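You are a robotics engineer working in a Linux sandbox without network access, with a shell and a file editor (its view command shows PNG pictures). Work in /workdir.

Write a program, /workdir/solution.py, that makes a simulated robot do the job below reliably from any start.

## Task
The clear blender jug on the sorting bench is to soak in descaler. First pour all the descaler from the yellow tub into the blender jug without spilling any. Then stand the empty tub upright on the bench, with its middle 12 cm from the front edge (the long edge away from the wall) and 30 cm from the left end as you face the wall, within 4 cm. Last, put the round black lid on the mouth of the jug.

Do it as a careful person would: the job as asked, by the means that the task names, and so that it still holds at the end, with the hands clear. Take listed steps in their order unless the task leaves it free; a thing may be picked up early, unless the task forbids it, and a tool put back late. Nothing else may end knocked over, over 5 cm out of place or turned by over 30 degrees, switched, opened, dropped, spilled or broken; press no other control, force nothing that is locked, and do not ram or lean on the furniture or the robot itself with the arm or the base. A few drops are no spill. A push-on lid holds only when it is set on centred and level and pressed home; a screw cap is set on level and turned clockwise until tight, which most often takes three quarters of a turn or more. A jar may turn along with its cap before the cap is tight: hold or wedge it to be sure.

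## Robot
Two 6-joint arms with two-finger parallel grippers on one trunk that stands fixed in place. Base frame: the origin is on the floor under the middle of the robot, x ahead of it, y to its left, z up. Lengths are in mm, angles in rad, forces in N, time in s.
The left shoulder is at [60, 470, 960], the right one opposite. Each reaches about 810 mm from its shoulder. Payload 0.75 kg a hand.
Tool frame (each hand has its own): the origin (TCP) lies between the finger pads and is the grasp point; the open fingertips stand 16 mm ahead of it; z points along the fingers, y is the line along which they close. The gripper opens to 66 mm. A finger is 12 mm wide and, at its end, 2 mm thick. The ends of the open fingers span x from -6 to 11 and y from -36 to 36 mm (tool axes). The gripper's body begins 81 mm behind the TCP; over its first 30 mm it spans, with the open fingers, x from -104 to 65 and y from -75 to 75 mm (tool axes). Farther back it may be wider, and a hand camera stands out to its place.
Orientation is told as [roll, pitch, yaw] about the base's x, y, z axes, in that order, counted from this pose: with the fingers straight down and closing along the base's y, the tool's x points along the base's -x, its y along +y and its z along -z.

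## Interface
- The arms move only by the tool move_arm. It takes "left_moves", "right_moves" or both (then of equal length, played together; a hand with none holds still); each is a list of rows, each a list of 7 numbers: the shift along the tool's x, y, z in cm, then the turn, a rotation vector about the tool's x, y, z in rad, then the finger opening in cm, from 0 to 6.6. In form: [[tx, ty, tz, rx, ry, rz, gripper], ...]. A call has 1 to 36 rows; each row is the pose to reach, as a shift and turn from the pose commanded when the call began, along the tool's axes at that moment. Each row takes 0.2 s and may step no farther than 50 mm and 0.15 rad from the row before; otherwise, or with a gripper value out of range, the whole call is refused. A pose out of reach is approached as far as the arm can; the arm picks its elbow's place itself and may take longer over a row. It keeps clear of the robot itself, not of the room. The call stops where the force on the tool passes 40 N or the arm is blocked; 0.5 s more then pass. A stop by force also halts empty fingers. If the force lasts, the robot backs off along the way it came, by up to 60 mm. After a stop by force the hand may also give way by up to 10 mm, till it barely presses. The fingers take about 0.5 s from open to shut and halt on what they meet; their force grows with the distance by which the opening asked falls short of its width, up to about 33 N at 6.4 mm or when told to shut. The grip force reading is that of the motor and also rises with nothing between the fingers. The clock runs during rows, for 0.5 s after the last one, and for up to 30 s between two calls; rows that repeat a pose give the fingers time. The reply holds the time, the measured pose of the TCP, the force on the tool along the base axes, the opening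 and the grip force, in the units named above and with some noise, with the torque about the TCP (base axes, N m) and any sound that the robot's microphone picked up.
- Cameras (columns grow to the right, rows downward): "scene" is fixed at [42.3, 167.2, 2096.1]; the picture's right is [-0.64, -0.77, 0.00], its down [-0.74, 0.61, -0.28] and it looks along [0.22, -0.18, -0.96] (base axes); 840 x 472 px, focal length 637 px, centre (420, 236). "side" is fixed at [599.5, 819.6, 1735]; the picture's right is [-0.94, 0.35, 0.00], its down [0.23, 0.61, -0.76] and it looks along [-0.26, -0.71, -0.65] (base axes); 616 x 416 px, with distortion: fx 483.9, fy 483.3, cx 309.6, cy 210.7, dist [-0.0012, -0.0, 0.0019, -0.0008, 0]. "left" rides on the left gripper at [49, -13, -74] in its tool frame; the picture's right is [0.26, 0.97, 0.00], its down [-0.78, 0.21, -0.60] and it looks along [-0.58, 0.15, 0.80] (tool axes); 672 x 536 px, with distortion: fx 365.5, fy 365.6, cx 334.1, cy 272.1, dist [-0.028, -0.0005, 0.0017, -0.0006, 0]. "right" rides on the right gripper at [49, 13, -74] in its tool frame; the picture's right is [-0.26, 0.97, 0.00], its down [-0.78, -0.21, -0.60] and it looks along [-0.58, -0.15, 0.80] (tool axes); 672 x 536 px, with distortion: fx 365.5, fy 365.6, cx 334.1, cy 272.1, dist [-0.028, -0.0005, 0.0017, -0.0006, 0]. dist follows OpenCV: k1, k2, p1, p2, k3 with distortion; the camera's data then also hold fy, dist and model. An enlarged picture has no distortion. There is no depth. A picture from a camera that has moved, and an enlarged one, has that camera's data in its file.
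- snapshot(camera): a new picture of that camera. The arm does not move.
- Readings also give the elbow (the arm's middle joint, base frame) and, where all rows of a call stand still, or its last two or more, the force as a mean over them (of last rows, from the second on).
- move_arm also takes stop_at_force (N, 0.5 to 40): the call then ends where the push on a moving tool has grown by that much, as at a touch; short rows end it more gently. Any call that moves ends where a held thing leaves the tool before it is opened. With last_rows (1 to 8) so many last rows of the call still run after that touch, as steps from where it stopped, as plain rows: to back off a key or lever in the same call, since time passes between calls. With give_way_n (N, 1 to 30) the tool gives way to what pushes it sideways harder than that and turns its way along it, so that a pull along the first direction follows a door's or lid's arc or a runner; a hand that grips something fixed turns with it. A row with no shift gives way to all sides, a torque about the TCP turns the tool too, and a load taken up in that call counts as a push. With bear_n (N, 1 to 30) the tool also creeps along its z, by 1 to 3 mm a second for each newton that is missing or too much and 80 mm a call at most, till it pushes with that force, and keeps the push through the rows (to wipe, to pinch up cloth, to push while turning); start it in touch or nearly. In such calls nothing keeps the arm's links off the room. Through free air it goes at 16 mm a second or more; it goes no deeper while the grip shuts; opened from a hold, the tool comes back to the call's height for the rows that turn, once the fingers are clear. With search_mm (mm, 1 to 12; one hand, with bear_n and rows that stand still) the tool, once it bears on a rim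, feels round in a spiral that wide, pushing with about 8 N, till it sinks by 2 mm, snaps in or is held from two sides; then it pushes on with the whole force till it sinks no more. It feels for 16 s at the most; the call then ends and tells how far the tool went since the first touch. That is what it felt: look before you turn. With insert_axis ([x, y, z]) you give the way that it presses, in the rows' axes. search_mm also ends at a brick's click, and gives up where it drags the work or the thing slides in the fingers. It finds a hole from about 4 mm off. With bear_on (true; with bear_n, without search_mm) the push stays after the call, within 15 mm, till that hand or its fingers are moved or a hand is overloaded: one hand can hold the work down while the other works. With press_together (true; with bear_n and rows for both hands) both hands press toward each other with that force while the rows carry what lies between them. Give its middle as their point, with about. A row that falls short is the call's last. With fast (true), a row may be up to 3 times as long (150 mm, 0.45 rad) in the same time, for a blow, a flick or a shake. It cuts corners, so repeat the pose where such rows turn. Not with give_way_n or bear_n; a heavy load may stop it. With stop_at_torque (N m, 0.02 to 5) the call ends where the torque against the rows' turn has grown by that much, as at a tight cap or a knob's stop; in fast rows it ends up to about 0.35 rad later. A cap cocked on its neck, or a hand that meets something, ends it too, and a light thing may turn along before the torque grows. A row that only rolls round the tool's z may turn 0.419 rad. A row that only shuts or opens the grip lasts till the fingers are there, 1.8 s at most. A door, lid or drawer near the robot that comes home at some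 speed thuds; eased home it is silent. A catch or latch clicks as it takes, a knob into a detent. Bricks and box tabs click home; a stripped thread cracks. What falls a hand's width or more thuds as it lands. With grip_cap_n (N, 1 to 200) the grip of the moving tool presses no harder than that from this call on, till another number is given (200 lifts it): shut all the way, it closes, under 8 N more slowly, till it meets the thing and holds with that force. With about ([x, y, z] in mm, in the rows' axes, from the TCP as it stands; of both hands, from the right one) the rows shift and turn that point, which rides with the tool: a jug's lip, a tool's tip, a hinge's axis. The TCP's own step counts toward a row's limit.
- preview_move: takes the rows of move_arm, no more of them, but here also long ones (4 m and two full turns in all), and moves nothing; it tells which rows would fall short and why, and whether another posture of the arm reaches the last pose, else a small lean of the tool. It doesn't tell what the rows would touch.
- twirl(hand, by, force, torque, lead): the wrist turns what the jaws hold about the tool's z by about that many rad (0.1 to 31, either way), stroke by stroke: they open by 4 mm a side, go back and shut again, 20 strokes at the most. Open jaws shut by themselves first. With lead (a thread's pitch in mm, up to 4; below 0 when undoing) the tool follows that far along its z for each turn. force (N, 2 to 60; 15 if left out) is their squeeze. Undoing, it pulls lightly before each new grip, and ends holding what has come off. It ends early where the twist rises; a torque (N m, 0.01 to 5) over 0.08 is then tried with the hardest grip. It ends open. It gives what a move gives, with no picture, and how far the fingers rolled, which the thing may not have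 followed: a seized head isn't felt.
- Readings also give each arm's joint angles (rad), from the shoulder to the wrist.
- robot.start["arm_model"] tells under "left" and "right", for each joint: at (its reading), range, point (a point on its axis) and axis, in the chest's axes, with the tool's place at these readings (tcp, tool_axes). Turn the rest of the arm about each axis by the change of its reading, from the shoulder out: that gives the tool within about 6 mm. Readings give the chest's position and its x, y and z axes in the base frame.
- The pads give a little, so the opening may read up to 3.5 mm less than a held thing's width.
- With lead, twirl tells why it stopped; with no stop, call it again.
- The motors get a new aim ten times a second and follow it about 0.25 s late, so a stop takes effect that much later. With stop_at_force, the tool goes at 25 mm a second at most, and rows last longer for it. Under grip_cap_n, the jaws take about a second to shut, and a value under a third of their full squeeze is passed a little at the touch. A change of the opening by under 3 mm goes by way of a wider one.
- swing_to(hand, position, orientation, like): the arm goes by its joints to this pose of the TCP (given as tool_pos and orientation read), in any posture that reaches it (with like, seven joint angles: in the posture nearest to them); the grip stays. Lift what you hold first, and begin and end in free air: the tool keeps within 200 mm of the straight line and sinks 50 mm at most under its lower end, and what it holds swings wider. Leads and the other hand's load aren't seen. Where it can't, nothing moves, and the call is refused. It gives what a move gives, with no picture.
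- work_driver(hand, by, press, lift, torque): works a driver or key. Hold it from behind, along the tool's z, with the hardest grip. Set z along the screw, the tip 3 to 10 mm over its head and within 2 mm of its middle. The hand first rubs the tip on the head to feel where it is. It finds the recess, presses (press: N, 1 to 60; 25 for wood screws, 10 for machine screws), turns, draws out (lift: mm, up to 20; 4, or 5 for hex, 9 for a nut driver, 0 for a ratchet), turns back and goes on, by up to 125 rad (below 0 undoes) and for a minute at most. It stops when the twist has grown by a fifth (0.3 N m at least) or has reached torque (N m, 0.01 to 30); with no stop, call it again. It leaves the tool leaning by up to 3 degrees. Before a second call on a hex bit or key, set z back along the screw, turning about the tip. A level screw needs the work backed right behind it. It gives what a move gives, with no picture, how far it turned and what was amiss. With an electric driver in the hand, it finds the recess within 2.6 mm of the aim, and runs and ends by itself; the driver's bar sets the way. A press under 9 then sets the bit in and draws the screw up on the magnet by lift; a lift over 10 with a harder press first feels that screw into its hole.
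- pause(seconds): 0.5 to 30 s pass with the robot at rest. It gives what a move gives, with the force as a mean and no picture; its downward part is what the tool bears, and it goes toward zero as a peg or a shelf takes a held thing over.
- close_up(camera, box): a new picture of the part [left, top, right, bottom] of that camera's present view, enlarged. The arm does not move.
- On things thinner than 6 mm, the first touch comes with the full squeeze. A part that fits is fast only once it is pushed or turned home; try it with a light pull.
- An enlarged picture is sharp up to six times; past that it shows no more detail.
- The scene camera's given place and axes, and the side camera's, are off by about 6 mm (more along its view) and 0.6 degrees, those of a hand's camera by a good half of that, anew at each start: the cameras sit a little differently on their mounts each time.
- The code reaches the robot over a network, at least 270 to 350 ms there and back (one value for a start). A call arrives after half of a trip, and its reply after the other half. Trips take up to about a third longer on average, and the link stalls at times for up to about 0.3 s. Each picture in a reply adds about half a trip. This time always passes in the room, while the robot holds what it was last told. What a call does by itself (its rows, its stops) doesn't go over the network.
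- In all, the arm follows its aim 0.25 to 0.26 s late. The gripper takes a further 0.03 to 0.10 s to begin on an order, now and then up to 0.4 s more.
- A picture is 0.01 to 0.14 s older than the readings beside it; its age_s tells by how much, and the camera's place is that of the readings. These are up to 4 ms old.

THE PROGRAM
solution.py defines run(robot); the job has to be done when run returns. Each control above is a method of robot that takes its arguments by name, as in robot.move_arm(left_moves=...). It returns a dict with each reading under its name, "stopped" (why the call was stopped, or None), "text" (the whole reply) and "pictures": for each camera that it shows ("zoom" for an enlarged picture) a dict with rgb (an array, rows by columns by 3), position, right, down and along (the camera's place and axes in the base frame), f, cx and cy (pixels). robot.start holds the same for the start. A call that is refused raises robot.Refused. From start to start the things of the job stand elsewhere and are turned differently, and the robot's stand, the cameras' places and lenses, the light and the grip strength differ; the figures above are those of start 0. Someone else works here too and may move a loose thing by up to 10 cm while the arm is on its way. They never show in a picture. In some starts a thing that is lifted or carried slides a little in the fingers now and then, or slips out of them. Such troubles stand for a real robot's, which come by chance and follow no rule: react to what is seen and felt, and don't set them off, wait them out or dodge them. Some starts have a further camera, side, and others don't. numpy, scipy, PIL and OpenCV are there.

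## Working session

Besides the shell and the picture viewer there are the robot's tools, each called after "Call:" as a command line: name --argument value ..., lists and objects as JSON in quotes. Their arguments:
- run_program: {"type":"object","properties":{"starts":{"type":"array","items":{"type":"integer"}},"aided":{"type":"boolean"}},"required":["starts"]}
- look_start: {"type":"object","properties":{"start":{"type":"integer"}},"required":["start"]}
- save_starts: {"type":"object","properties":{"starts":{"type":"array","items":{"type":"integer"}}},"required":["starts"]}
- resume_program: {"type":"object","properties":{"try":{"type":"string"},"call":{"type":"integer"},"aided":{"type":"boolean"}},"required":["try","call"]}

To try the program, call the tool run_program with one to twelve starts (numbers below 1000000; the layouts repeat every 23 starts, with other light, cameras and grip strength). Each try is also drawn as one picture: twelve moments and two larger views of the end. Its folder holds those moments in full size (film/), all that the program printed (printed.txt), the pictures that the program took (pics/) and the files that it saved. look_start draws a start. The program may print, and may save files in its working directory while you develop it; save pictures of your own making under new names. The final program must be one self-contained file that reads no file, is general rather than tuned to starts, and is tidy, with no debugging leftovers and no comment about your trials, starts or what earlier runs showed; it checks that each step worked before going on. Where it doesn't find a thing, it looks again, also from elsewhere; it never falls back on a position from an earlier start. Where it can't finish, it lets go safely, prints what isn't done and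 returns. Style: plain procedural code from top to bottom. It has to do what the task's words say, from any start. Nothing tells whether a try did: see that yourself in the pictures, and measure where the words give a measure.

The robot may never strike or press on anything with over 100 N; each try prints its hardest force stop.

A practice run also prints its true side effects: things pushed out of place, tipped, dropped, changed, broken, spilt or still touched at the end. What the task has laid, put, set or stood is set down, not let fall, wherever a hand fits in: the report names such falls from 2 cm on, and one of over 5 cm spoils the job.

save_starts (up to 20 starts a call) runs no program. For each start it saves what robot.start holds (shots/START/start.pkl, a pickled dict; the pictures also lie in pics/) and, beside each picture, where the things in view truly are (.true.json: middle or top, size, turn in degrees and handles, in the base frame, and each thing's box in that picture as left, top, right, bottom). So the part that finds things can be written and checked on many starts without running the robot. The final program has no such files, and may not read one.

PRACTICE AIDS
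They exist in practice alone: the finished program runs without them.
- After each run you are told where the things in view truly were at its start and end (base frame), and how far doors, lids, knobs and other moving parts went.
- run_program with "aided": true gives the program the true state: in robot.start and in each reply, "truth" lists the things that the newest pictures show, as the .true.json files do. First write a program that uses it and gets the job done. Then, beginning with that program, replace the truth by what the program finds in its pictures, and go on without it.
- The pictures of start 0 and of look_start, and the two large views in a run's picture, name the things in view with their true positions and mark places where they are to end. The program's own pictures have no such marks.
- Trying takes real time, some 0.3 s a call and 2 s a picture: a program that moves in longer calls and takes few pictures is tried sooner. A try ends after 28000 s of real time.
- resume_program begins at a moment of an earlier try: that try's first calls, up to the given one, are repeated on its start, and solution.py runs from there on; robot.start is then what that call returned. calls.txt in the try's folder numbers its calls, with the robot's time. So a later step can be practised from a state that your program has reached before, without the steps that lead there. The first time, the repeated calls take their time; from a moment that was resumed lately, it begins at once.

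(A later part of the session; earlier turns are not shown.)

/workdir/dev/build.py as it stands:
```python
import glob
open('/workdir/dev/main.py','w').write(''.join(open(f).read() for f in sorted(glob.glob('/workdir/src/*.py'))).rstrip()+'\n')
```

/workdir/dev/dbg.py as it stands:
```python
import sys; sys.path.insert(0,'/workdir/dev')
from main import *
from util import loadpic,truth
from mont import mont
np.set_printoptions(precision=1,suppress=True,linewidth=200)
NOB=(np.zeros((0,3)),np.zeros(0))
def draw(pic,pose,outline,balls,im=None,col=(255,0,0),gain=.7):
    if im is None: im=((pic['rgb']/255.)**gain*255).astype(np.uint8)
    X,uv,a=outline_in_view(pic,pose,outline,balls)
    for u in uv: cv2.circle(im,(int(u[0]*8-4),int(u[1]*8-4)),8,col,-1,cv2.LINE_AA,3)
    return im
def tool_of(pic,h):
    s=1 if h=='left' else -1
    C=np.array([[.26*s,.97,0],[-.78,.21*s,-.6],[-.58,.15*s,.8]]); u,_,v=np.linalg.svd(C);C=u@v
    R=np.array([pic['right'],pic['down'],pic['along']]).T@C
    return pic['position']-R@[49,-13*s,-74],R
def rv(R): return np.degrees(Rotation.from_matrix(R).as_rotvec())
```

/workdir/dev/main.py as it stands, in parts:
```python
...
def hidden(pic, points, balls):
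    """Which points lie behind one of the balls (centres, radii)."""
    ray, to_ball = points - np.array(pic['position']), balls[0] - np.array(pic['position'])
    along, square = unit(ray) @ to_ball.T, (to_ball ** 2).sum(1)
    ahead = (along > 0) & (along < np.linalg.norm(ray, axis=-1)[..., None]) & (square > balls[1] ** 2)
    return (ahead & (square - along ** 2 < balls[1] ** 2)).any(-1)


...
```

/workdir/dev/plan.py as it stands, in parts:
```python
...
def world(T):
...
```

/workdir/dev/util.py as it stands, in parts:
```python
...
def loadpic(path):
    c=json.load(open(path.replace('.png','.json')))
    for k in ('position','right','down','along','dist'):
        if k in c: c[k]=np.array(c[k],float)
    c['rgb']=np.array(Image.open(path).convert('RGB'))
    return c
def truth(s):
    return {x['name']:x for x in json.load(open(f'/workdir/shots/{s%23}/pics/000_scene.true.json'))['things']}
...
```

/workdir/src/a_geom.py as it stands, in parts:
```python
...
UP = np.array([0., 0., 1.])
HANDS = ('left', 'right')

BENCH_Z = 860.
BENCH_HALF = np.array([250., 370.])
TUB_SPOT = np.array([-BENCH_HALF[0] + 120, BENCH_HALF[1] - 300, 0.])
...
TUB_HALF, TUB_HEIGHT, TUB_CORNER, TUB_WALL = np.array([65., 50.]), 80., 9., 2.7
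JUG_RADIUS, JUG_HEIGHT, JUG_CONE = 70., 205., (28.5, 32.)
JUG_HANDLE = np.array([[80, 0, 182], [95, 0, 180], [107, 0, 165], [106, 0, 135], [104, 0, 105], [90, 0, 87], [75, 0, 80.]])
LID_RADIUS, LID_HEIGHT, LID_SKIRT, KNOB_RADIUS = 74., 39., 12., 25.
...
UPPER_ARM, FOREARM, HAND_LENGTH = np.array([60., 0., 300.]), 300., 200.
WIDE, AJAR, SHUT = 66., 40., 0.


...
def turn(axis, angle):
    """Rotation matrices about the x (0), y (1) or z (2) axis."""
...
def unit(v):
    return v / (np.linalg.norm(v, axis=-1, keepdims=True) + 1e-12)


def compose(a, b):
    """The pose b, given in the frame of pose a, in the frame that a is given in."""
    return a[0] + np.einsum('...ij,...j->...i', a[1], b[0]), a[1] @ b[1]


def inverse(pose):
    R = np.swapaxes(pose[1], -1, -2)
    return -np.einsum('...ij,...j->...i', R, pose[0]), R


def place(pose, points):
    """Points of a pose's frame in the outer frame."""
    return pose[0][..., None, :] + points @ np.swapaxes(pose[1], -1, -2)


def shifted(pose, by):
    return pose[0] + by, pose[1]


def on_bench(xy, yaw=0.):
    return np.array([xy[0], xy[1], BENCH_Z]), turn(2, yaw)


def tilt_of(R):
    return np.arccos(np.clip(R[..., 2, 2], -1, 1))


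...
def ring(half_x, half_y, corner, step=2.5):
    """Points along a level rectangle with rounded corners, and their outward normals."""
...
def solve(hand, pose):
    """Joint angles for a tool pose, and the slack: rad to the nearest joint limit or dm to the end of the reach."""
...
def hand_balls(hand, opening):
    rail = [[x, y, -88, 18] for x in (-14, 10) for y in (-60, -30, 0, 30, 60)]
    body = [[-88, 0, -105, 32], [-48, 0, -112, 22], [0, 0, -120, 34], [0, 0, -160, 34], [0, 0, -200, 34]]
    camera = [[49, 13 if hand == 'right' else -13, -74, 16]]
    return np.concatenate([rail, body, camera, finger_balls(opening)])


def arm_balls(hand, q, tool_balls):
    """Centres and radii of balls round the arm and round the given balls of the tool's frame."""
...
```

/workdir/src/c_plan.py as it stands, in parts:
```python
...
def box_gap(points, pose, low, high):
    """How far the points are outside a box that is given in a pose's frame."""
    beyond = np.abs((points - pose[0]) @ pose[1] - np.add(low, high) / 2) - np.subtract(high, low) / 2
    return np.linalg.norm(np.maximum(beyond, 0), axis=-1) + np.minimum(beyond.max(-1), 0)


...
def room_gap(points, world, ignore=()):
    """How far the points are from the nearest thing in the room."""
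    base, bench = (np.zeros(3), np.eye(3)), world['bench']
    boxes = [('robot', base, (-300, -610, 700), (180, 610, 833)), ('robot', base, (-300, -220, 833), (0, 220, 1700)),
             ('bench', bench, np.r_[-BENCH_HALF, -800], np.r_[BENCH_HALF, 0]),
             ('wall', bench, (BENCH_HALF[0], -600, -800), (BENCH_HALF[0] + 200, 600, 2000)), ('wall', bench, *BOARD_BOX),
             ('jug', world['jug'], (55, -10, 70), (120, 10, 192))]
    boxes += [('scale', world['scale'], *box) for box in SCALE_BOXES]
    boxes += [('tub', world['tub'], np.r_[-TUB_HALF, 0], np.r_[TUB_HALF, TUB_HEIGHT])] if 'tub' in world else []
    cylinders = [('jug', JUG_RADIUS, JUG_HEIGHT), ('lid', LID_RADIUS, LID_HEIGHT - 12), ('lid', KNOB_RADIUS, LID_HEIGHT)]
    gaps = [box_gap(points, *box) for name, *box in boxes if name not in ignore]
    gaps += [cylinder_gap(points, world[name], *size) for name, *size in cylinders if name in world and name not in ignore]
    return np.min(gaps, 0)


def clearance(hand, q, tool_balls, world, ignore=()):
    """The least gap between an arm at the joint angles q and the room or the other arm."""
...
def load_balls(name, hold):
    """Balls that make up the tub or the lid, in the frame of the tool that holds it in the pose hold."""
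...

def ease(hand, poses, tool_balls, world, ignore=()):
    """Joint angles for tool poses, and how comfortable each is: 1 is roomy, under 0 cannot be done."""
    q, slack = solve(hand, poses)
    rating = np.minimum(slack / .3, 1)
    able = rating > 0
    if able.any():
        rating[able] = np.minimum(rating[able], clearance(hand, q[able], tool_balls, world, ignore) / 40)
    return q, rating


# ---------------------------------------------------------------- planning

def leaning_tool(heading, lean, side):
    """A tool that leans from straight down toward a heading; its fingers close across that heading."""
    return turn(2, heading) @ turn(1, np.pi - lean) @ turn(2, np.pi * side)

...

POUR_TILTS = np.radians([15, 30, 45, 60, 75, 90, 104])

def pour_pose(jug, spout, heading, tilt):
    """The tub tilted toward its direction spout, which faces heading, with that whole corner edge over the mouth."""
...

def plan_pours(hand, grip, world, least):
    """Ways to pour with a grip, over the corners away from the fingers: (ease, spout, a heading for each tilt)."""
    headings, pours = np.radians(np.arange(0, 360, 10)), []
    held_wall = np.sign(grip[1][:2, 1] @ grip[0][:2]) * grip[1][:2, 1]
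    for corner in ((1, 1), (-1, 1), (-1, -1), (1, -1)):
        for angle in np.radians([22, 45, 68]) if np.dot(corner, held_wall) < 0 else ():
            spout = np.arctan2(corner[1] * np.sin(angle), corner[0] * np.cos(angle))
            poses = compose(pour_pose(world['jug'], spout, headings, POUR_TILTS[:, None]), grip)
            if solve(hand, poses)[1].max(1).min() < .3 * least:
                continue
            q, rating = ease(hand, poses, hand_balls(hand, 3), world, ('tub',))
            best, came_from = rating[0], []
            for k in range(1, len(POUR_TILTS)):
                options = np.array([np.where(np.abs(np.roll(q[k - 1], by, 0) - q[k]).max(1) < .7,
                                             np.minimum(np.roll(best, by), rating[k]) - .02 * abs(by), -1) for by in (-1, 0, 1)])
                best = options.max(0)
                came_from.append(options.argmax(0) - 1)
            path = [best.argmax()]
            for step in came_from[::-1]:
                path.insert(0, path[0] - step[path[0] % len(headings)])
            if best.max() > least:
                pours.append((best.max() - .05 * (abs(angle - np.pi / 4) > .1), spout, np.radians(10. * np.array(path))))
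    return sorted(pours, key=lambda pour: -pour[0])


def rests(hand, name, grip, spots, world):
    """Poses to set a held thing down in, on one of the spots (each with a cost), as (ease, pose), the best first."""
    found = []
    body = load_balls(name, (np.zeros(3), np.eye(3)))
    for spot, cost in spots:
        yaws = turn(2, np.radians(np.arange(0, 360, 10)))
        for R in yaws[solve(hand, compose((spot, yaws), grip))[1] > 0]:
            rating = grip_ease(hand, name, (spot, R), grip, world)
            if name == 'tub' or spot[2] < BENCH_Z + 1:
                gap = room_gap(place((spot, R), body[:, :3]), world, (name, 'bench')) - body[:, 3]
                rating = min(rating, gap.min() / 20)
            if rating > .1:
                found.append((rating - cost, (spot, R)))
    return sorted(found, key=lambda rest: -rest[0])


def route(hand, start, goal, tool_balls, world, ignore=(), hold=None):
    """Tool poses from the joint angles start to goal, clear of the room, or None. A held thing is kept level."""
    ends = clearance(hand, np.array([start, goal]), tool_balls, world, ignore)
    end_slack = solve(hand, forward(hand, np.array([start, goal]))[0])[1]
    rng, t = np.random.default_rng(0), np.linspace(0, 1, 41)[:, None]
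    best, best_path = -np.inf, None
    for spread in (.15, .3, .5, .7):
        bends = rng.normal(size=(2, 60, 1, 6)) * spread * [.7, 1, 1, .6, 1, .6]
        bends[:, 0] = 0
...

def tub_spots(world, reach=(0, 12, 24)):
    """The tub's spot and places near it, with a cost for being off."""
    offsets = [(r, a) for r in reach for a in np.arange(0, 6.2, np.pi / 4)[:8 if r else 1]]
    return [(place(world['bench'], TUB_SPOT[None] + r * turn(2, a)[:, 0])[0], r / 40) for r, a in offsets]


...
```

View /workdir/out/m1.png

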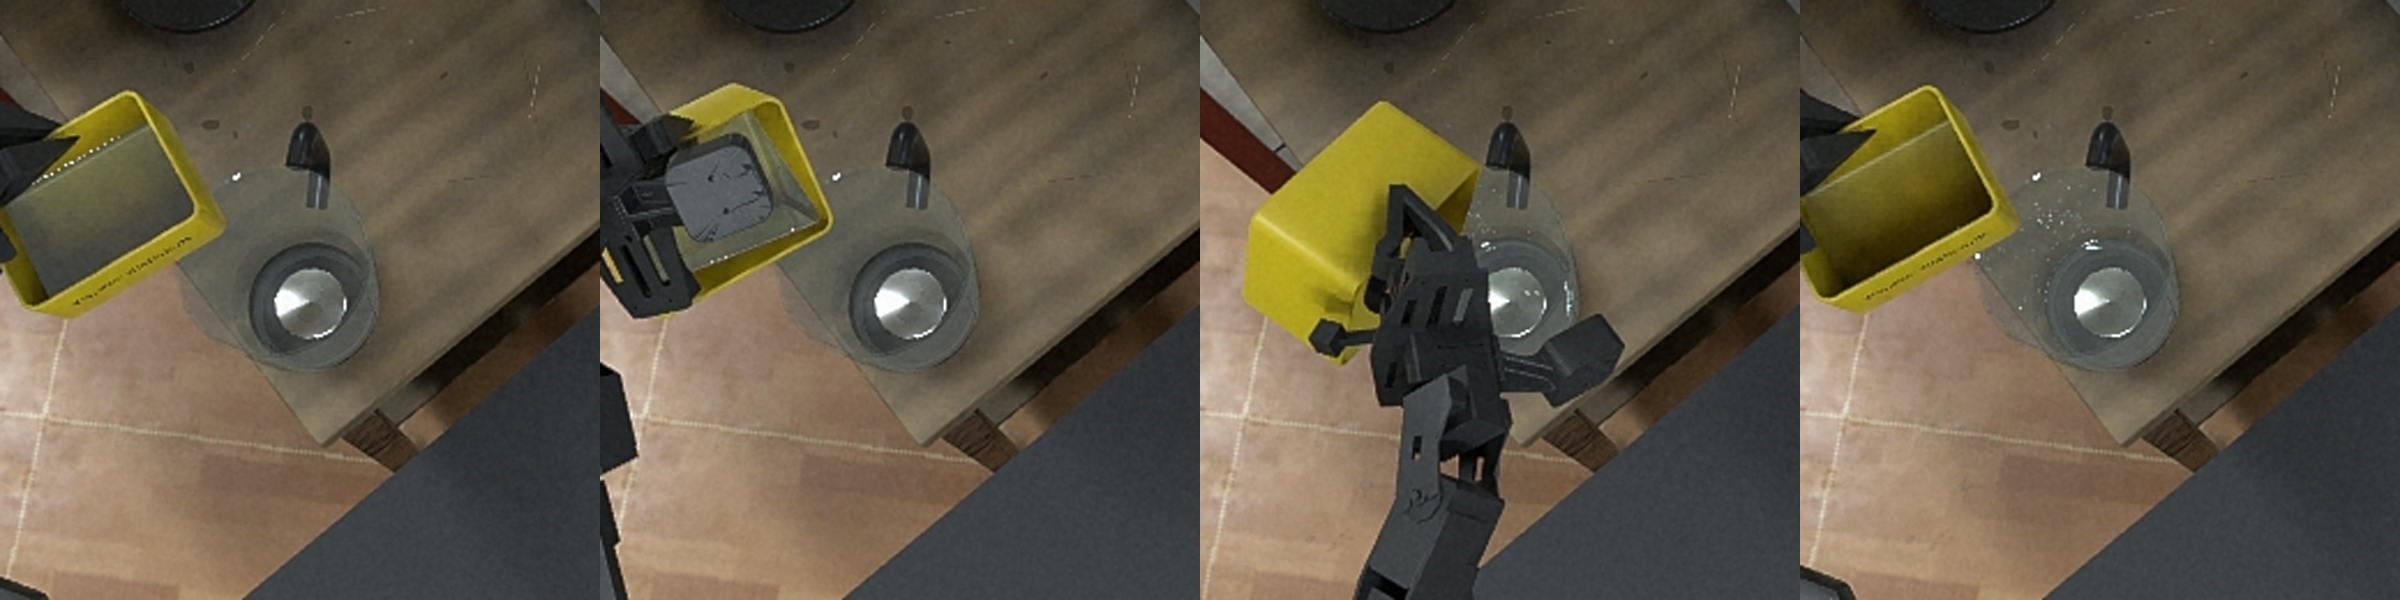

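```bash
cd /workdir && python3 - <<'E'
s=open('src/c_plan.py').read()
head=s[:s.index('def ease(hand, poses')]
route=s[s.index('def route('):s.index('def tub_spots')]
pour=s[s.index('POUR_TILTS ='):s.index('def rests(')]
new=head+'''def ease(hand, poses, tool_balls, world, ignore=()):
    """Joint angles for tool poses, and how comfortable each is: 1 is roomy, under 0 cannot be done."""
    q, slack = solve(hand, poses)
    rating = np.minimum(slack / .3, 1)
    able = rating > 0
    if able.any():
        rating[able] = np.minimum(rating[able], clearance(hand, q[able], tool_balls, world, ignore) / 40)
    return q, rating


def laden_balls(hand, name, grip):
    return np.r_[hand_balls(hand, WIDTH[name]), load_balls(name, inverse(grip))]


'''+route+'''# ---------------------------------------------------------------- choosing grips

def leaning_tool(heading, lean, side):
    """A tool that leans from straight down toward a heading; its fingers close across that heading."""
    return turn(2, heading) @ turn(1, np.pi - lean) @ turn(2, np.pi * side)


def backed_off(tool, by):
    """The tool's pose on its way in to a grip, this far short of it."""
    return shifted(tool, by * unit(.35 * UP - tool[1][..., 2]))


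def tub_grips():
    """Tool poses in the tub's frame that pinch one wall while the hand stays clear of the others."""
    grips, body = [], hand_balls('left', 0)[:-8]
    for wall in (0, 1):
        frame, (out, half) = (np.zeros(3), turn(2, wall * np.pi / 2)), np.roll(TUB_HALF, wall)
        for lean in np.radians([0, 15, 25, 35, 42, 49, 55, 60]):
            for way, side in ((1, 0), (1, 1), (-1, 0), (-1, 1))[:4 if lean else 2]:
                for ahead in (0, 8, -8, 16, -16, 24):
                    grip = compose(frame, (np.array([out - TUB_WALL / 2, way * ahead, TUB_HEIGHT - 15]),
                                           leaning_tool(way * np.pi / 2, lean, side)))
                    over_side_wall = (half + ahead) * np.cos(lean) - 15 * np.sin(lean)
                    gap = box_gap(place(grip, body[:, :3] * [1, 0, 1]), ORIGIN, *TUB_BOX) - body[:, 3]
                    if over_side_wall > 19 and gap.min() > 4:
                        grips.append(grip)
                        break
    return grips


def lid_grips():
    """Tool poses in the lid's frame that pinch the knob with the fingertips just over the flange."""
    grips = []
    for lean in np.radians(np.arange(15, 61, 5)):
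        for side in (0, 1):
            R = leaning_tool(0., lean, side)
            tip = R @ [2.5, 0, 10]
            lowest = (R @ [[-6, 11], [0, 0], [16, 16]])[2].min()
            grips.append((np.array([-tip[0], -tip[1], LID_HEIGHT - 10 - lowest]), R))
    return grips


def hands_and_grips(name):
    return [(hand, grip) for hand in HANDS for grip in (tub_grips() if name == 'tub' else lid_grips())]


def turned_about(spots, yaws):
    """Level poses on each of the spots with each of the yaws."""
    return np.repeat(spots, len(yaws), 0), np.tile(turn(2, yaws), (len(spots), 1, 1))


def one_of(poses, index):
    return poses[0][index], poses[1][index]


def grip_ease(hand, name, poses, grip, world):
    """How comfortable it is to come in to a grip, to lift, and to leave, for each of a thing's poses."""
    tool = compose(poses, grip)
    places = [backed_off(tool, by)[0] for by in (0, 50, APPROACH)] + [tool[0] + LIFT * UP]
    q, slack = solve(hand, (np.array(places), tool[1]))
    rating = np.where(np.abs(q - q[0]).max((0, 2)) < 1, np.minimum(slack.min(0) / .3, 1), -1)
    able = rating > .1
    if able.any():
        balls, support = hand_balls(hand, OPEN[name]), 'jug' if poses[0][0, 2] > BENCH_Z + 100 else 'bench'
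        rating[able] = np.min([rating[able], clearance(hand, q[:, able], balls, world, (name, support)).min(0) / 40,
                               clearance(hand, q[0, able], balls[:-8], world, (name,)) / 25], 0)
    return rating


def best_way_round(hand, name, grip, world):
    """Of the poses in which a thing looks the same, the one that suits a grip best, as (ease, pose)."""
    spot, R = world[name]
    poses = turned_about([spot], np.arctan2(R[1, 0], R[0, 0]) + (YAWS[::len(YAWS) // 2] if name == 'tub' else YAWS))
    rating = grip_ease(hand, name, poses, grip, world)
    return rating.max(), one_of(poses, rating.argmax())


def standing_room(name, poses, world):
    """How much room a thing has round it in each of the poses: 1 is enough."""
    body = load_balls(name, ORIGIN)
    return np.minimum((room_gap(place(poses, body[:, :3]), world, (name, 'bench')) - body[:, 3]).min(-1) / 20, 1)


def best_rest(hand, name, grip, spots, costs, world):
    """The best pose in which to set a held thing down on one of the spots, as (ease less the spot's cost, pose)."""
    poses = turned_about(spots, YAWS)
    rating = standing_room(name, poses, world)
    able = rating > .1
    if able.any():
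        rating[able] = np.minimum(rating[able], grip_ease(hand, name, one_of(poses, able), grip, world))
    rating = np.where(rating > .1, rating * (1 - np.repeat(costs, len(YAWS))), -1)
    return rating.max(), one_of(poses, rating.argmax())


def rest_on_spot(hand, grip, world):
    """The best pose for the held tub on its spot or a little off it, as (ease, pose)."""
    best = -1, None
    for off in (0, 12, 24):
        spots = place(world['bench'], TUB_SPOT + off * turn(2, np.arange(8 if off else 1) * np.pi / 4)[:, :, 0])
        if best[0] < 1 - off / 40:
            best = max(best, best_rest(hand, 'tub', grip, spots, [off / 40] * len(spots), world), key=lambda rest: rest[0])
    return best


def bench_spots(world):
    return place(world['bench'], np.array([[x, y, 0.] for x in range(-160, 161, 40) for y in range(-280, 281, 40)]))


def seat_of(jug):
    return jug[0] + (JUG_HEIGHT - LID_SKIRT) * UP


def rest_on_jug(hand, grip, world, eye):
    """The best pose for the held lid on the jug, as (ease, pose); the scene camera at eye should see its edge."""
    poses = turned_about([seat_of(world['jug'])], YAWS)
    rating = grip_ease(hand, 'lid', poses, grip, world)
    edge = ring(*[LID_RADIUS] * 3, 15)[0] + poses[0][0] + 18 * UP
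    for k in np.nonzero(rating > .1)[0]:
        balls = arm_balls(hand, solve(hand, compose(one_of(poses, k), grip))[0], hand_balls(hand, WIDTH['lid']))
        rating[k] *= np.interp(hidden({'position': eye}, edge, (balls[0], balls[1] + 8)).mean(), [.3, .6, .8], [1, .8, .3])
    return rating.max(), one_of(poses, rating.argmax())


'''+pour[:pour.index('def plan_pours')]+'''def best_pour(hand, grip, world):
    """The best way to pour with a grip, over a corner away from the fingers: (ease, spout, a heading for each tilt)."""
    pour = -1, None, None
    held_wall = np.sign(grip[1][:2, 1] @ grip[0][:2]) * grip[1][:2, 1]
    for corner in ((1, 1), (-1, 1), (-1, -1), (1, -1)):
        for angle in np.radians([45, 22, 68]) if np.dot(corner, held_wall) < 0 else ():
            spout = np.arctan2(corner[1] * np.sin(angle), corner[0] * np.cos(angle))
            poses = compose(pour_pose(world['jug'], spout, YAWS, POUR_TILTS[:, None]), grip)
            if solve(hand, poses)[1].max(1).min() / .3 < max(pour[0], .1):
                continue
            q, rating = ease(hand, poses, hand_balls(hand, WIDTH['tub']), world, ('tub',))
            best, came_from = rating[0] - .05 * (abs(angle - np.pi / 4) > .1), []
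            for k in range(1, len(POUR_TILTS)):
                options = np.array([np.where(np.abs(np.roll(q[k - 1], by, 0) - q[k]).max(1) < .7,
                                             np.minimum(np.roll(best, by), rating[k]) - .02 * abs(by), -1) for by in (-1, 0, 1)])
                best = options.max(0)
                came_from.append(options.argmax(0) - 1)
            path = [best.argmax()]
            for step in came_from[::-1]:
                path.insert(0, path[0] - step[path[0] % len(YAWS)])
            if best.max() > pour[0]:
                pour = best.max(), spout, YAWS[1] * np.array(path)
    return pour


# A use is (ease, hand, grip, the pose that the thing is first carried to).

def pouring_uses(world):
    uses = []
    for hand, grip in hands_and_grips('tub'):
        rating, spout, headings = best_pour(hand, grip, world)
        if rating > .15:
            rating = min(rating, .35 + .65 * max(rest_on_spot(hand, grip, world)[0], 0))
            uses.append((rating, hand, grip, pour_pose(world['jug'], spout, headings[0], POUR_TILTS[0])))
    return uses


def resting_uses(name, rest):
    """The uses that end in the pose which rest(hand, grip) gives."""
    rests = [(*rest(hand, grip), hand, grip) for hand, grip in hands_and_grips(name)]
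    return [(rating, hand, grip, shifted(pose, LIFT * UP)) for rating, pose, hand, grip in rests if rating > .15]


def detour_uses(name, uses, world):
    """The uses that take a thing to a place on the bench where it can be gripped anew for one of the given uses."""
    spots = bench_spots(world)
    poses = turned_about(spots, YAWS)
    room, later = standing_room(name, poses, world), np.zeros(len(poses[0]))
    for rating, hand, grip, _ in sorted(uses, key=lambda use: -use[0])[:10]:
        able = (room > .5) & (later < rating)
        if able.any():
            later[able] = np.clip(grip_ease(hand, name, one_of(poses, able), grip, world), later[able], rating)
    later = later.reshape(len(spots), 2 if name == 'tub' else len(YAWS), -1)
    later = np.minimum(np.broadcast_to(later.max(1, keepdims=True), later.shape).ravel(), room)
    later -= np.linalg.norm(poses[0] - world[name][0], axis=1) / 2000
    poses, later = one_of(poses, later > .3), later[later > .3]
    firsts = sorted(hands_and_grips(name), key=lambda first: -best_way_round(first[0], name, first[1], world)[0])
    detours = []
    for hand, grip in firsts[:6] if len(later) else ():
        rating = np.minimum(grip_ease(hand, name, poses, grip, world), later)
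        detours.append((rating.max(), hand, grip, shifted(one_of(poses, rating.argmax()), LIFT * UP)))
    return detours


def choose(name, uses, world):
    """The use that is best all the way from where the thing is, as (ease, hand, grip, its pose now, its next pose)."""
    plans = []
    for rating, hand, grip, goal in uses:
        first, pose = best_way_round(hand, name, grip, world)
        if min(first, rating) > .15:
            plans.append((.7 * min(first, rating) + .15 * (first + rating), hand, grip, pose, goal))
    for plan in sorted(plans, key=lambda plan: -plan[0])[:12]:
        _, hand, grip, pose, goal = plan
        ends = [solve(hand, compose(end, grip))[0] for end in (shifted(pose, LIFT * UP), goal)]
        if route(hand, *ends, laden_balls(hand, name, grip), world, (name,), inverse(grip)):
            return plan
    return None
'''
new=new.replace("base, bench = (np.zeros(3), np.eye(3)), world['bench']","bench = world['bench']").replace("('robot', base,","('robot', ORIGIN,").replace("np.r_[-TUB_HALF, 0], np.r_[TUB_HALF, TUB_HEIGHT])] if","*TUB_BOX)] if")
open('src/c_plan.py','w').write(new)
s=open('src/a_geom.py').read()
s=s.replace("HANDS = ('left', 'right')\n","HANDS = ('left', 'right')\nORIGIN = np.zeros(3), np.eye(3)\nYAWS = np.radians(np.arange(0, 360, 10))\n")
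s=s.replace("JUG_RADIUS, JUG_HEIGHT,","TUB_BOX = np.r_[-TUB_HALF, 0], np.r_[TUB_HALF, TUB_HEIGHT]\nJUG_RADIUS, JUG_HEIGHT,")
s=s.replace("WIDE, AJAR, SHUT = 66., 40., 0.\n","""HOME = np.array([0, -.337, 1.585, 0, 1.901, 0])
WIDTH = {'tub': TUB_WALL, 'lid': 2 * KNOB_RADIUS}
OPEN = {'tub': 40., 'lid': 66.}
APPROACH, LIFT = 100., 40.
""")
open('src/a_geom.py','w').write(s)
E
python3 dev/build.py; cd dev; cat > t4.py <<'E'
from dbg import *
import plan,time
def wd(s):
    W=plan.world(truth(s)); w={k:on_bench(W[k][0],W[k][1]) for k in('bench','scale','tub','jug','lid')}
    if s%23==3: w['scale']=compose(w['bench'],(np.array([-137,-170,0.]),np.eye(3)))
    for h in HANDS: w[h]=arm_balls(h,HOME,hand_balls(h,66))
    return w
def show(p):
    if p is None: return 'None'
    rt,h,g,a,b=p
    return f"{rt:.2f} {h} {g[0]} lean {np.degrees(np.pi-tilt_of(g[1])):.0f} {'up' if g[1][2,0]>0 else 'dn'} -> {b[0]}"
if __name__=='__main__':
  for s in range(23):
    w=wd(s);t=time.time();u=pouring_uses(w);p=choose('tub',u,w)
    print(s,'tub',len(u),show(p),round(time.time()-t,1))
    if p is None or p[0]<.55: print('      detour',show(choose('tub',detour_uses('tub',u,w),w)),round(time.time()-t,1))
    w['tub']=compose(w['bench'],(TUB_SPOT,np.eye(3)));t=time.time()
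    eye=loadpic(f'/workdir/shots/{s}/pics/000_scene.png')['position']
    u=resting_uses('lid',lambda h,g:rest_on_jug(h,g,w,eye));p=choose('lid',u,w)
    print(s,'lid',len(u),show(p),round(time.time()-t,1))
    if p is None or p[0]<.55: print('      detour',show(choose('lid',detour_uses('lid',u,w),w)),round(time.time()-t,1))
E
python3 t4.py
```

```text
0 tub 61 1.00 left [ 0.  48.6 65. ] lean 35 dn -> [ 407.5  242.8 1104.2] 6.9
0 lid 22 1.00 left [-6.8 -0.  47.2] lean 55 dn -> [ 324.   182.3 1093. ] 1.0
1 tub 94 0.95 right [ 0.  48.6 65. ] lean 55 dn -> [ 262.4   53.6 1101.5] 9.8
1 lid 28 0.83 right [-7.4 -0.  46.5] lean 60 dn -> [ 363.2   59.4 1093. ] 1.3
2 tub 78 0.65 right [ 0.  48.6 65. ] lean 60 dn -> [ 334.8   28.6 1101.5] 7.8
2 lid 22 None 4.7
      detour None 5.3
3 tub 86 0.85 right [ 63.6 -16.   65. ] lean 60 dn -> [ 302.3  132.  1103.7] 8.7
3 lid 26 0.91 left [-7.4 -0.  46.5] lean 60 dn -> [ 390.    78.4 1093. ] 0.4
4 tub 76 0.98 left [63.6  0.  65. ] lean 49 dn -> [ 260.4   73.5 1104.2] 7.8
4 lid 26 0.83 right [-6.8 -0.  47.2] lean 55 dn -> [ 344.  134. 1093.] 0.6
5 tub 92 0.86 right [63.6 -8.  65. ] lean 55 dn -> [ 254.3  135.  1103.7] 9.3
5 lid 30 0.91 right [-6.1 -0.  47.7] lean 50 dn -> [ 342.    81.5 1093. ] 0.9
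6 tub 90 None 11.8
      detour 0.78 right [ 0.  48.6 65. ] lean 0 dn -> [370. -90. 900.] 17.3
6 lid 26 0.81 right [-6.8 -0.  47.2] lean 55 dn -> [ 376.    58.1 1093. ] 1.4
7 tub 96 0.28 right [ 0.  48.6 65. ] lean 42 dn -> [ 279.5    8.8 1101.5] 11.1
      detour 0.94 right [ 0.  48.6 65. ] lean 15 dn -> [ 450. -190.  900.] 17.2
7 lid 26 1.00 right [-5.3 -0.  48.1] lean 45 dn -> [ 380.3   14.6 1093. ] 0.9
8 tub 100 0.87 right [63.6  0.  65. ] lean 49 dn -> [ 270.4  115.5 1103.7] 9.9
8 lid 30 None 5.2
      detour 0.98 right [-6.1 -0.  47.7] lean 50 dn -> [600. -60. 900.] 8.3
9 tub 100 0.76 right [ 0.  48.6 65. ] lean 49 dn -> [ 258.9   40.3 1101.5] 9.8
9 lid 28 0.87 right [-7.4 -0.  46.5] lean 60 dn -> [ 359.7   46.  1093. ] 0.7
10 tub 96 0.72 right [ 0.  48.6 65. ] lean 60 dn -> [ 377.1  -10.2 1101.5] 9.0
10 lid 29 0.95 right [-7.4 -0.  46.5] lean 60 dn -> [ 331.7   80.  1093. ] 0.8
11 tub 104 0.64 right [ 0.  48.6 65. ] lean 42 up -> [ 190.4   39.  1101.5] 18.4
11 lid 33 0.98 right [-6.1 -0.  47.7] lean 50 dn -> [ 288.6   62.1 1093. ] 0.7
12 tub 102 0.77 right [ 0.  48.6 65. ] lean 49 dn -> [ 232.    58.8 1101.5] 9.4
12 lid 30 1.00 right [-6.8 -0.  47.2] lean 55 dn -> [ 332.8   64.5 1093. ] 0.6
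13 tub 94 0.89 right [ 0.  48.6 65. ] lean 60 dn -> [ 424.5  -43.8 1101.5] 8.9
13 lid 27 None 7.0
      detour 0.98 right [-8.8 -0.  44.6] lean 45 up -> [600. -60. 900.] 8.9
14 tub 76 0.83 left [ 0.  48.6 65. ] lean 25 dn -> [ 239.6  125.2 1101.5] 8.7
14 lid 26 1.00 left [-4.5 -0.  48.3] lean 40 dn -> [ 339.8  137.  1093. ] 2.1
15 tub 80 0.92 left [ 0.  48.6 65. ] lean 60 dn -> [ 436.8  176.5 1104.2] 6.8
15 lid 25 0.87 right [-7.4 -0.  46.5] lean 60 dn -> [ 379.   91. 1093.] 0.9
16 tub 56 None 5.1
      detour 0.87 right [63.6  0.  65. ] lean 0 dn -> [ 400. -140.  900.] 10.2
16 lid 16 None 1.7
      detour None 5.9
17 tub 92 0.28 right [ 0.  48.6 65. ] lean 49 dn -> [ 298.3  155.4 1104.2] 8.0
      detour 0.97 right [ 0.  48.6 65. ] lean 0 dn -> [ 400. -100.  900.] 11.2
17 lid 26 0.90 right [-7.4 -0.  46.5] lean 60 dn -> [ 370.1   81.3 1093. ] 0.7
18 tub 60 0.90 left [63.6  0.  65. ] lean 15 dn -> [ 350.    64.7 1104.2] 5.2
18 lid 19 None 0.3
      detour 0.27 right [-7.4 -0.  46.5] lean 60 dn -> [600.  80. 900.] 1.1
19 tub 96 0.88 right [ 0.  48.6 65. ] lean 49 dn -> [ 290.3   19.5 1101.5] 8.5
19 lid 26 0.91 right [-6.8 -0.  47.2] lean 55 dn -> [ 390.5    7.7 1093. ] 0.6
20 tub 96 0.51 right [63.6  0.  65. ] lean 49 dn -> [ 443.3   20.5 1103.7] 8.8
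      detour 0.98 right [ 0.  48.6 65. ] lean 0 dn -> [ 360. -100.  900.] 12.4
20 lid 28 0.95 right [-7.4 -0.  46.5] lean 60 dn -> [ 353.1   69.7 1093. ] 0.6
21 tub 80 0.54 right [63.6  0.  65. ] lean 49 dn -> [ 272.7  141.  1104.2] 10.8
      detour 0.87 right [ 0.  48.6 65. ] lean 15 dn -> [ 410. -140.  900.] 14.4
21 lid 27 0.94 right [-6.8 -0.  47.2] lean 55 dn -> [ 367.    98.8 1093. ] 0.6
22 tub 80 0.78 right [ 63.6 -16.   65. ] lean 60 dn -> [ 197.8  164.  1104.2] 7.4
22 lid 26 1.00 left [-6.8 -0.  47.2] lean 55 dn -> [ 297.9  138.9 1093. ] 0.9
```

```bash
cd /workdir/dev; cat > t5.py <<'E'
from t4 import *
for s in (2,8,13,16,18):
    w=wd(s); w['tub']=compose(w['bench'],(TUB_SPOT,np.eye(3)))
    print('---',s,'jug',w['jug'][0],'lid',w['lid'][0],'scale',w['scale'][0],'bench',w['bench'][0])
    eye=loadpic(f'/workdir/shots/{s}/pics/000_scene.png')['position']
    for hand,grip in hands_and_grips('lid'):
        first,pose=best_way_round(hand,'lid',grip,w)
        if first>0.0:
            rt,goal=rest_on_jug(hand,grip,w,eye); goal=shifted(goal,40*UP)
            ends=[solve(hand,compose(e,grip)) for e in (shifted(pose,LIFT*UP),goal)]
            B=laden_balls(hand,'lid',grip)
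            print(hand,'lean',np.degrees(np.pi-tilt_of(grip[1])).round(),'up' if grip[1][2,0]>0 else 'dn','first %.2f'%first,'jug %.2f'%rt,'slack',np.round([ends[0][1],ends[1][1]],2).tolist(),'clear',clearance(hand,np.array([e[0] for e in ends]),B,w,('lid',)),np.round(ends[0][0],1),np.round(ends[1][0],1),route(hand,ends[0][0],ends[1][0],B,w,('lid',),inverse(grip)) is not None)
E
python3 t5.py
```

```text
--- 2 jug [435.   16.7 860. ] lid [ 653. -109.  860.] scale [ 431. -440.  860.] bench [ 530. -270.  860.]
right lean 35.0 dn first 0.24 jug -0.05 slack [0.07, -0.02] clear [28.5 28. ] [ 0.6  0.9  0.6 -0.   1.   0. ] [ 0.9  0.7  0.3 -0.   1.5  0. ] False
right lean 35.0 up first 0.15 jug 0.02 slack [0.04, 0.01] clear [40. 28.] [0.5 1.  0.5 0.2 1.1 2.7] [ 1.   0.7  0.4 -0.2  1.5 -2.9] False
right lean 40.0 dn first 0.75 jug 0.35 slack [0.22, 0.17] clear [33.2 28. ] [ 0.5  0.8  0.8  0.2  0.8 -0.3] [ 0.9  0.5  0.7 -0.   1.2  0.1] False
right lean 40.0 up first 0.67 jug 0.44 slack [0.2, 0.15] clear [40. 28.] [0.5 0.9 0.8 0.3 0.9 2.6] [0.8 0.5 0.7 0.3 1.3 2.8] False
right lean 45.0 dn first 0.96 jug 0.82 slack [0.31, 0.31] clear [38.2 28. ] [ 0.5  0.8  0.9  0.4  0.8 -0.6] [ 1.   0.4  0.9 -0.2  1.1  0.3] False
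right lean 45.0 up first 0.70 jug 0.86 slack [0.35, 0.28] clear [40. 28.] [0.5 0.8 0.9 0.4 0.7 2.5] [ 1.   0.5  0.8 -0.4  1.1 -2.6] False
right lean 50.0 dn first 0.96 jug 0.93 slack [0.4, 0.51] clear [38.7 28. ] [ 0.5  0.7  1.1  0.3  0.5 -0.4] [ 0.9  0.4  1.   0.2  0.9 -0.2] False
right lean 50.0 up first 0.48 jug 0.96 slack [0.24, 0.44] clear [38.1 28. ] [0.5 0.7 1.1 0.3 0.5 2.7] [ 1.   0.4  1.  -0.5  1.  -2.5] False
right lean 55.0 dn first 0.77 jug 0.96 slack [0.41, 0.62] clear [40. 28.] [ 0.4  0.7  1.1  0.8  0.5 -1. ] [ 0.9  0.3  1.2  0.2  0.7 -0.3] False
right lean 55.0 up first 0.03 jug 0.98 slack [0.01, 0.44] clear [-5.8 28. ] [0.3 1.1 0.4 0.9 1.2 1.9] [ 1.1  0.4  1.  -0.7  1.  -2.2] False
right lean 60.0 dn first 0.67 jug 0.92 slack [0.34, 0.33] clear [40. 28.] [ 0.4  0.7  1.2  1.   0.4 -1.2] [ 1.2  0.5  0.9 -0.9  1.2  1.1] False
right lean 60.0 up first 0.00 jug 1.00 slack [0.0, 0.37] clear [-41.2  28. ] [ 0.8  1.1  0.4 -1.   1.2 -1.8] [ 1.2  0.5  0.9 -0.9  1.2 -2. ] False
--- 8 jug [347.5  47.6 860. ] lid [618. -50. 860.] scale [ 391. -390.  860.] bench [ 480. -220.  860.]
left lean 55.0 dn first 0.06 jug 1.00 slack [0.02, 0.75] clear [-13.  28.] [-0.8  1.1  0.4  0.1  0.7 -0.1] [-1.3  0.3  1.2  0.9  1.4 -1.4] False
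left lean 60.0 dn first 0.14 jug 0.94 slack [0.04, 0.68] clear [37.1 28. ] [-0.7  1.1  0.5 -0.6  0.6  0.7] [-1.2 -0.   1.6  0.9  0.8 -1.1] False
right lean 35.0 dn first 0.10 jug 0.56 slack [0.03, 0.17] clear [24.1 28. ] [ 0.6  1.   0.5  0.   1.1 -0.1] [ 1.1  0.5  0.7 -0.   1.3  0. ] False
right lean 35.0 up first 0.14 jug 0.49 slack [0.04, 0.15] clear [37.5 28. ] [0.6 1.  0.5 0.2 1.1 2.8] [1.  0.5 0.7 0.2 1.4 2.7] False
right lean 40.0 dn first 0.66 jug 1.00 slack [0.2, 0.32] clear [26.4 28. ] [ 0.6  0.9  0.7  0.1  0.8 -0.1] [ 1.1  0.4  0.9 -0.2  1.2  0.3] False
right lean 40.0 up first 0.64 jug 0.98 slack [0.19, 0.3] clear [37.5 28. ] [0.6 0.9 0.8 0.2 0.9 2.8] [ 1.2  0.4  0.9 -0.3  1.2 -2.7] False
right lean 45.0 dn first 0.80 jug 1.00 slack [0.35, 0.31] clear [32. 28.] [ 0.7  0.8  0.9 -0.2  0.7  0.2] [ 1.2  0.4  0.9 -0.5  1.2  0.7] False
right lean 45.0 up first 0.89 jug 1.00 slack [0.28, 0.35] clear [37.5 28. ] [0.6 0.8 0.9 0.3 0.7 2.7] [ 1.2  0.4  0.9 -0.5  1.2 -2.4] False
right lean 50.0 dn first 0.99 jug 1.00 slack [0.4, 0.46] clear [37.6 28. ] [ 0.7  0.7  1.  -0.3  0.5  0.3] [ 1.2  0.4  1.  -0.6  1.1  0.8] False
right lean 50.0 up first 0.48 jug 1.00 slack [0.4, 0.33] clear [37.5 28. ] [0.6 0.8 1.  0.4 0.5 2.6] [ 1.3  0.5  0.9 -0.7  1.3 -2.2] False
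right lean 55.0 dn first 0.80 jug 1.00 slack [0.33, 0.43] clear [37.5 28. ] [ 0.6  0.7  1.1  0.6  0.4 -0.8] [ 1.3  0.4  1.  -0.8  1.2  1.1] False
right lean 55.0 up first 0.04 jug 1.00 slack [0.01, 0.46] clear [-13.9  28. ] [ 0.9  1.1  0.4 -0.9  1.2 -1.9] [ 1.3  0.4  1.  -0.8  1.2 -2.1] True
right lean 60.0 dn first 0.61 jug 0.94 slack [0.23, 0.77] clear [36.6 28. ] [ 0.6  0.7  1.2  0.9  0.3 -1.1] [ 0.9  0.3  1.3  0.8  0.9 -1. ] False
--- 13 jug [379.1  46.3 860. ] lid [638. -71. 860.] scale [ 435. -423.  860.] bench [ 480. -220.  860.]
right lean 40.0 dn first 0.37 jug 0.73 slack [0.11, 0.23] clear [17. 28.] [ 0.7  0.9  0.6 -0.2  0.9  0.4] [ 1.   0.5  0.8  0.   1.2 -0. ] False
right lean 40.0 up first 0.52 jug 0.69 slack [0.16, 0.21] clear [17. 28.] [ 0.7  0.9  0.7 -0.3  0.9 -2.7] [ 1.1  0.5  0.8 -0.3  1.2 -2.7] False
right lean 45.0 dn first 0.63 jug 1.00 slack [0.27, 0.33] clear [17. 28.] [ 0.7  0.8  0.8 -0.3  0.7  0.5] [ 1.1  0.4  0.9 -0.3  1.1  0.5] False
right lean 45.0 up first 0.98 jug 1.00 slack [0.3, 0.34] clear [17.5 28. ] [0.5 0.8 0.9 0.4 0.7 2.6] [0.9 0.4 0.9 0.4 1.1 2.6] False
right lean 50.0 dn first 0.77 jug 1.00 slack [0.41, 0.38] clear [17. 28.] [ 0.7  0.8  1.  -0.5  0.6  0.6] [ 1.2  0.4  0.9 -0.6  1.1  0.7] False
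right lean 50.0 up first 0.48 jug 1.00 slack [0.44, 0.42] clear [17. 28.] [ 0.7  0.8  1.  -0.5  0.6 -2.5] [ 1.2  0.4  1.  -0.6  1.1 -2.4] False
right lean 55.0 dn first 0.97 jug 1.00 slack [0.37, 0.36] clear [17. 28.] [ 0.7  0.8  1.1 -0.6  0.5  0.8] [ 1.2  0.5  0.9 -0.8  1.2  1. ] False
right lean 55.0 up first 0.05 jug 1.00 slack [0.01, 0.39] clear [10.4 28. ] [0.4 1.1 0.4 0.9 1.1 2. ] [ 1.2  0.5  0.9 -0.8  1.1 -2.1] False
right lean 60.0 dn first 0.79 jug 0.94 slack [0.28, 0.62] clear [17.5 28. ] [ 0.5  0.7  1.2  1.   0.4 -1.1] [ 0.8  0.4  1.1  0.8  0.9 -1. ] False
right lean 60.0 up first 0.10 jug 1.00 slack [0.09, 0.52] clear [17.1 28. ] [0.6 0.7 1.2 0.6 0.2 2.5] [ 1.3  0.4  1.1 -0.9  1.1 -2. ] False
--- 16 jug [474.6  61.9 860. ] lid [657. -60. 860.] scale [ 462. -390.  860.] bench [ 480. -220.  860.]
right lean 45.0 dn first 0.27 jug -0.52 slack [0.11, -0.16] clear [-1.4 21.4] [ 0.6  0.9  0.6 -0.1  0.8  0.1] [ 0.9  0.8  0.2 -0.   1.3  0. ] False
right lean 45.0 up first 0.32 jug -0.41 slack [0.09, -0.12] clear [-2.  23.2] [ 0.7  1.   0.6 -0.3  0.8 -2.7] [0.9 0.8 0.2 0.1 1.3 3. ] False
right lean 50.0 dn first 0.51 jug 0.07 slack [0.26, 0.02] clear [-1.4 28. ] [ 0.6  0.9  0.8 -0.1  0.6  0.2] [ 0.9  0.7  0.5 -0.   1.1  0. ] False
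right lean 50.0 up first 0.37 jug 0.09 slack [0.23, 0.03] clear [-1.5 28. ] [0.5 0.9 0.8 0.4 0.7 2.6] [ 1.   0.7  0.5 -0.2  1.1 -2.9] False
right lean 55.0 dn first 0.72 jug 0.62 slack [0.33, 0.19] clear [-1.9 28. ] [ 0.6  0.8  0.9  0.2  0.4 -0.3] [ 0.9  0.6  0.7 -0.1  0.9  0.1] False
right lean 60.0 dn first 0.56 jug 0.92 slack [0.33, 0.35] clear [-1.5 28. ] [ 0.5  0.8  1.   0.8  0.4 -0.9] [ 0.9  0.5  0.9 -0.1  0.7  0.1] False
--- 18 jug [424.1 136.5 860. ] lid [630.   4. 860.] scale [ 404. -290.  860.] bench [ 480. -120.  860.]
left lean 45.0 up first 0.04 jug 1.00 slack [0.01, 0.66] clear [-35.9  28. ] [-0.7  1.   0.4  0.2  0.9  2.9] [-0.4  0.3  1.2 -0.8  1.5 -1.9] False
left lean 50.0 dn first 0.05 jug 1.00 slack [0.02, 0.73] clear [-38.8  28. ] [-0.6  1.1  0.4 -0.5  0.9  0.6] [-0.4  0.2  1.2 -0.8  1.5  1.3] True
left lean 55.0 dn first 0.03 jug 1.00 slack [0.01, 0.59] clear [-57.2  28. ] [-0.8  1.1  0.4  0.7  0.9 -0.9] [-0.4  0.3  1.1 -1.   1.6  1.5] True
left lean 55.0 up first 0.04 jug 1.00 slack [0.01, 0.59] clear [-13.  28.] [-0.5  1.1  0.4 -0.7  0.9 -2.2] [-0.4  0.3  1.1 -1.   1.6 -1.7] True
right lean 50.0 dn first 0.31 jug -0.88 slack [0.09, -0.26] clear [24.6 16.5] [ 0.7  1.   0.6  0.   0.7 -0. ] [ 1.   0.9  0.2  0.   1.2 -0. ] False
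right lean 50.0 up first 0.34 jug -0.73 slack [0.1, -0.22] clear [25.6 18.8] [ 0.7  1.   0.6 -0.3  0.7 -2.8] [1.  0.9 0.2 0.  1.2 3.1] False
right lean 55.0 dn first 0.67 jug -0.32 slack [0.2, -0.1] clear [25.6 24.8] [ 0.7  0.9  0.8 -0.4  0.5  0.4] [ 1.   0.9  0.2  0.   1.1 -0. ] False
right lean 60.0 dn first 0.72 jug 0.14 slack [0.22, 0.07] clear [25. 28.] [ 0.8  0.9  0.8 -0.8  0.6  0.9] [ 1.   0.7  0.6  0.   0.8 -0. ] False
```

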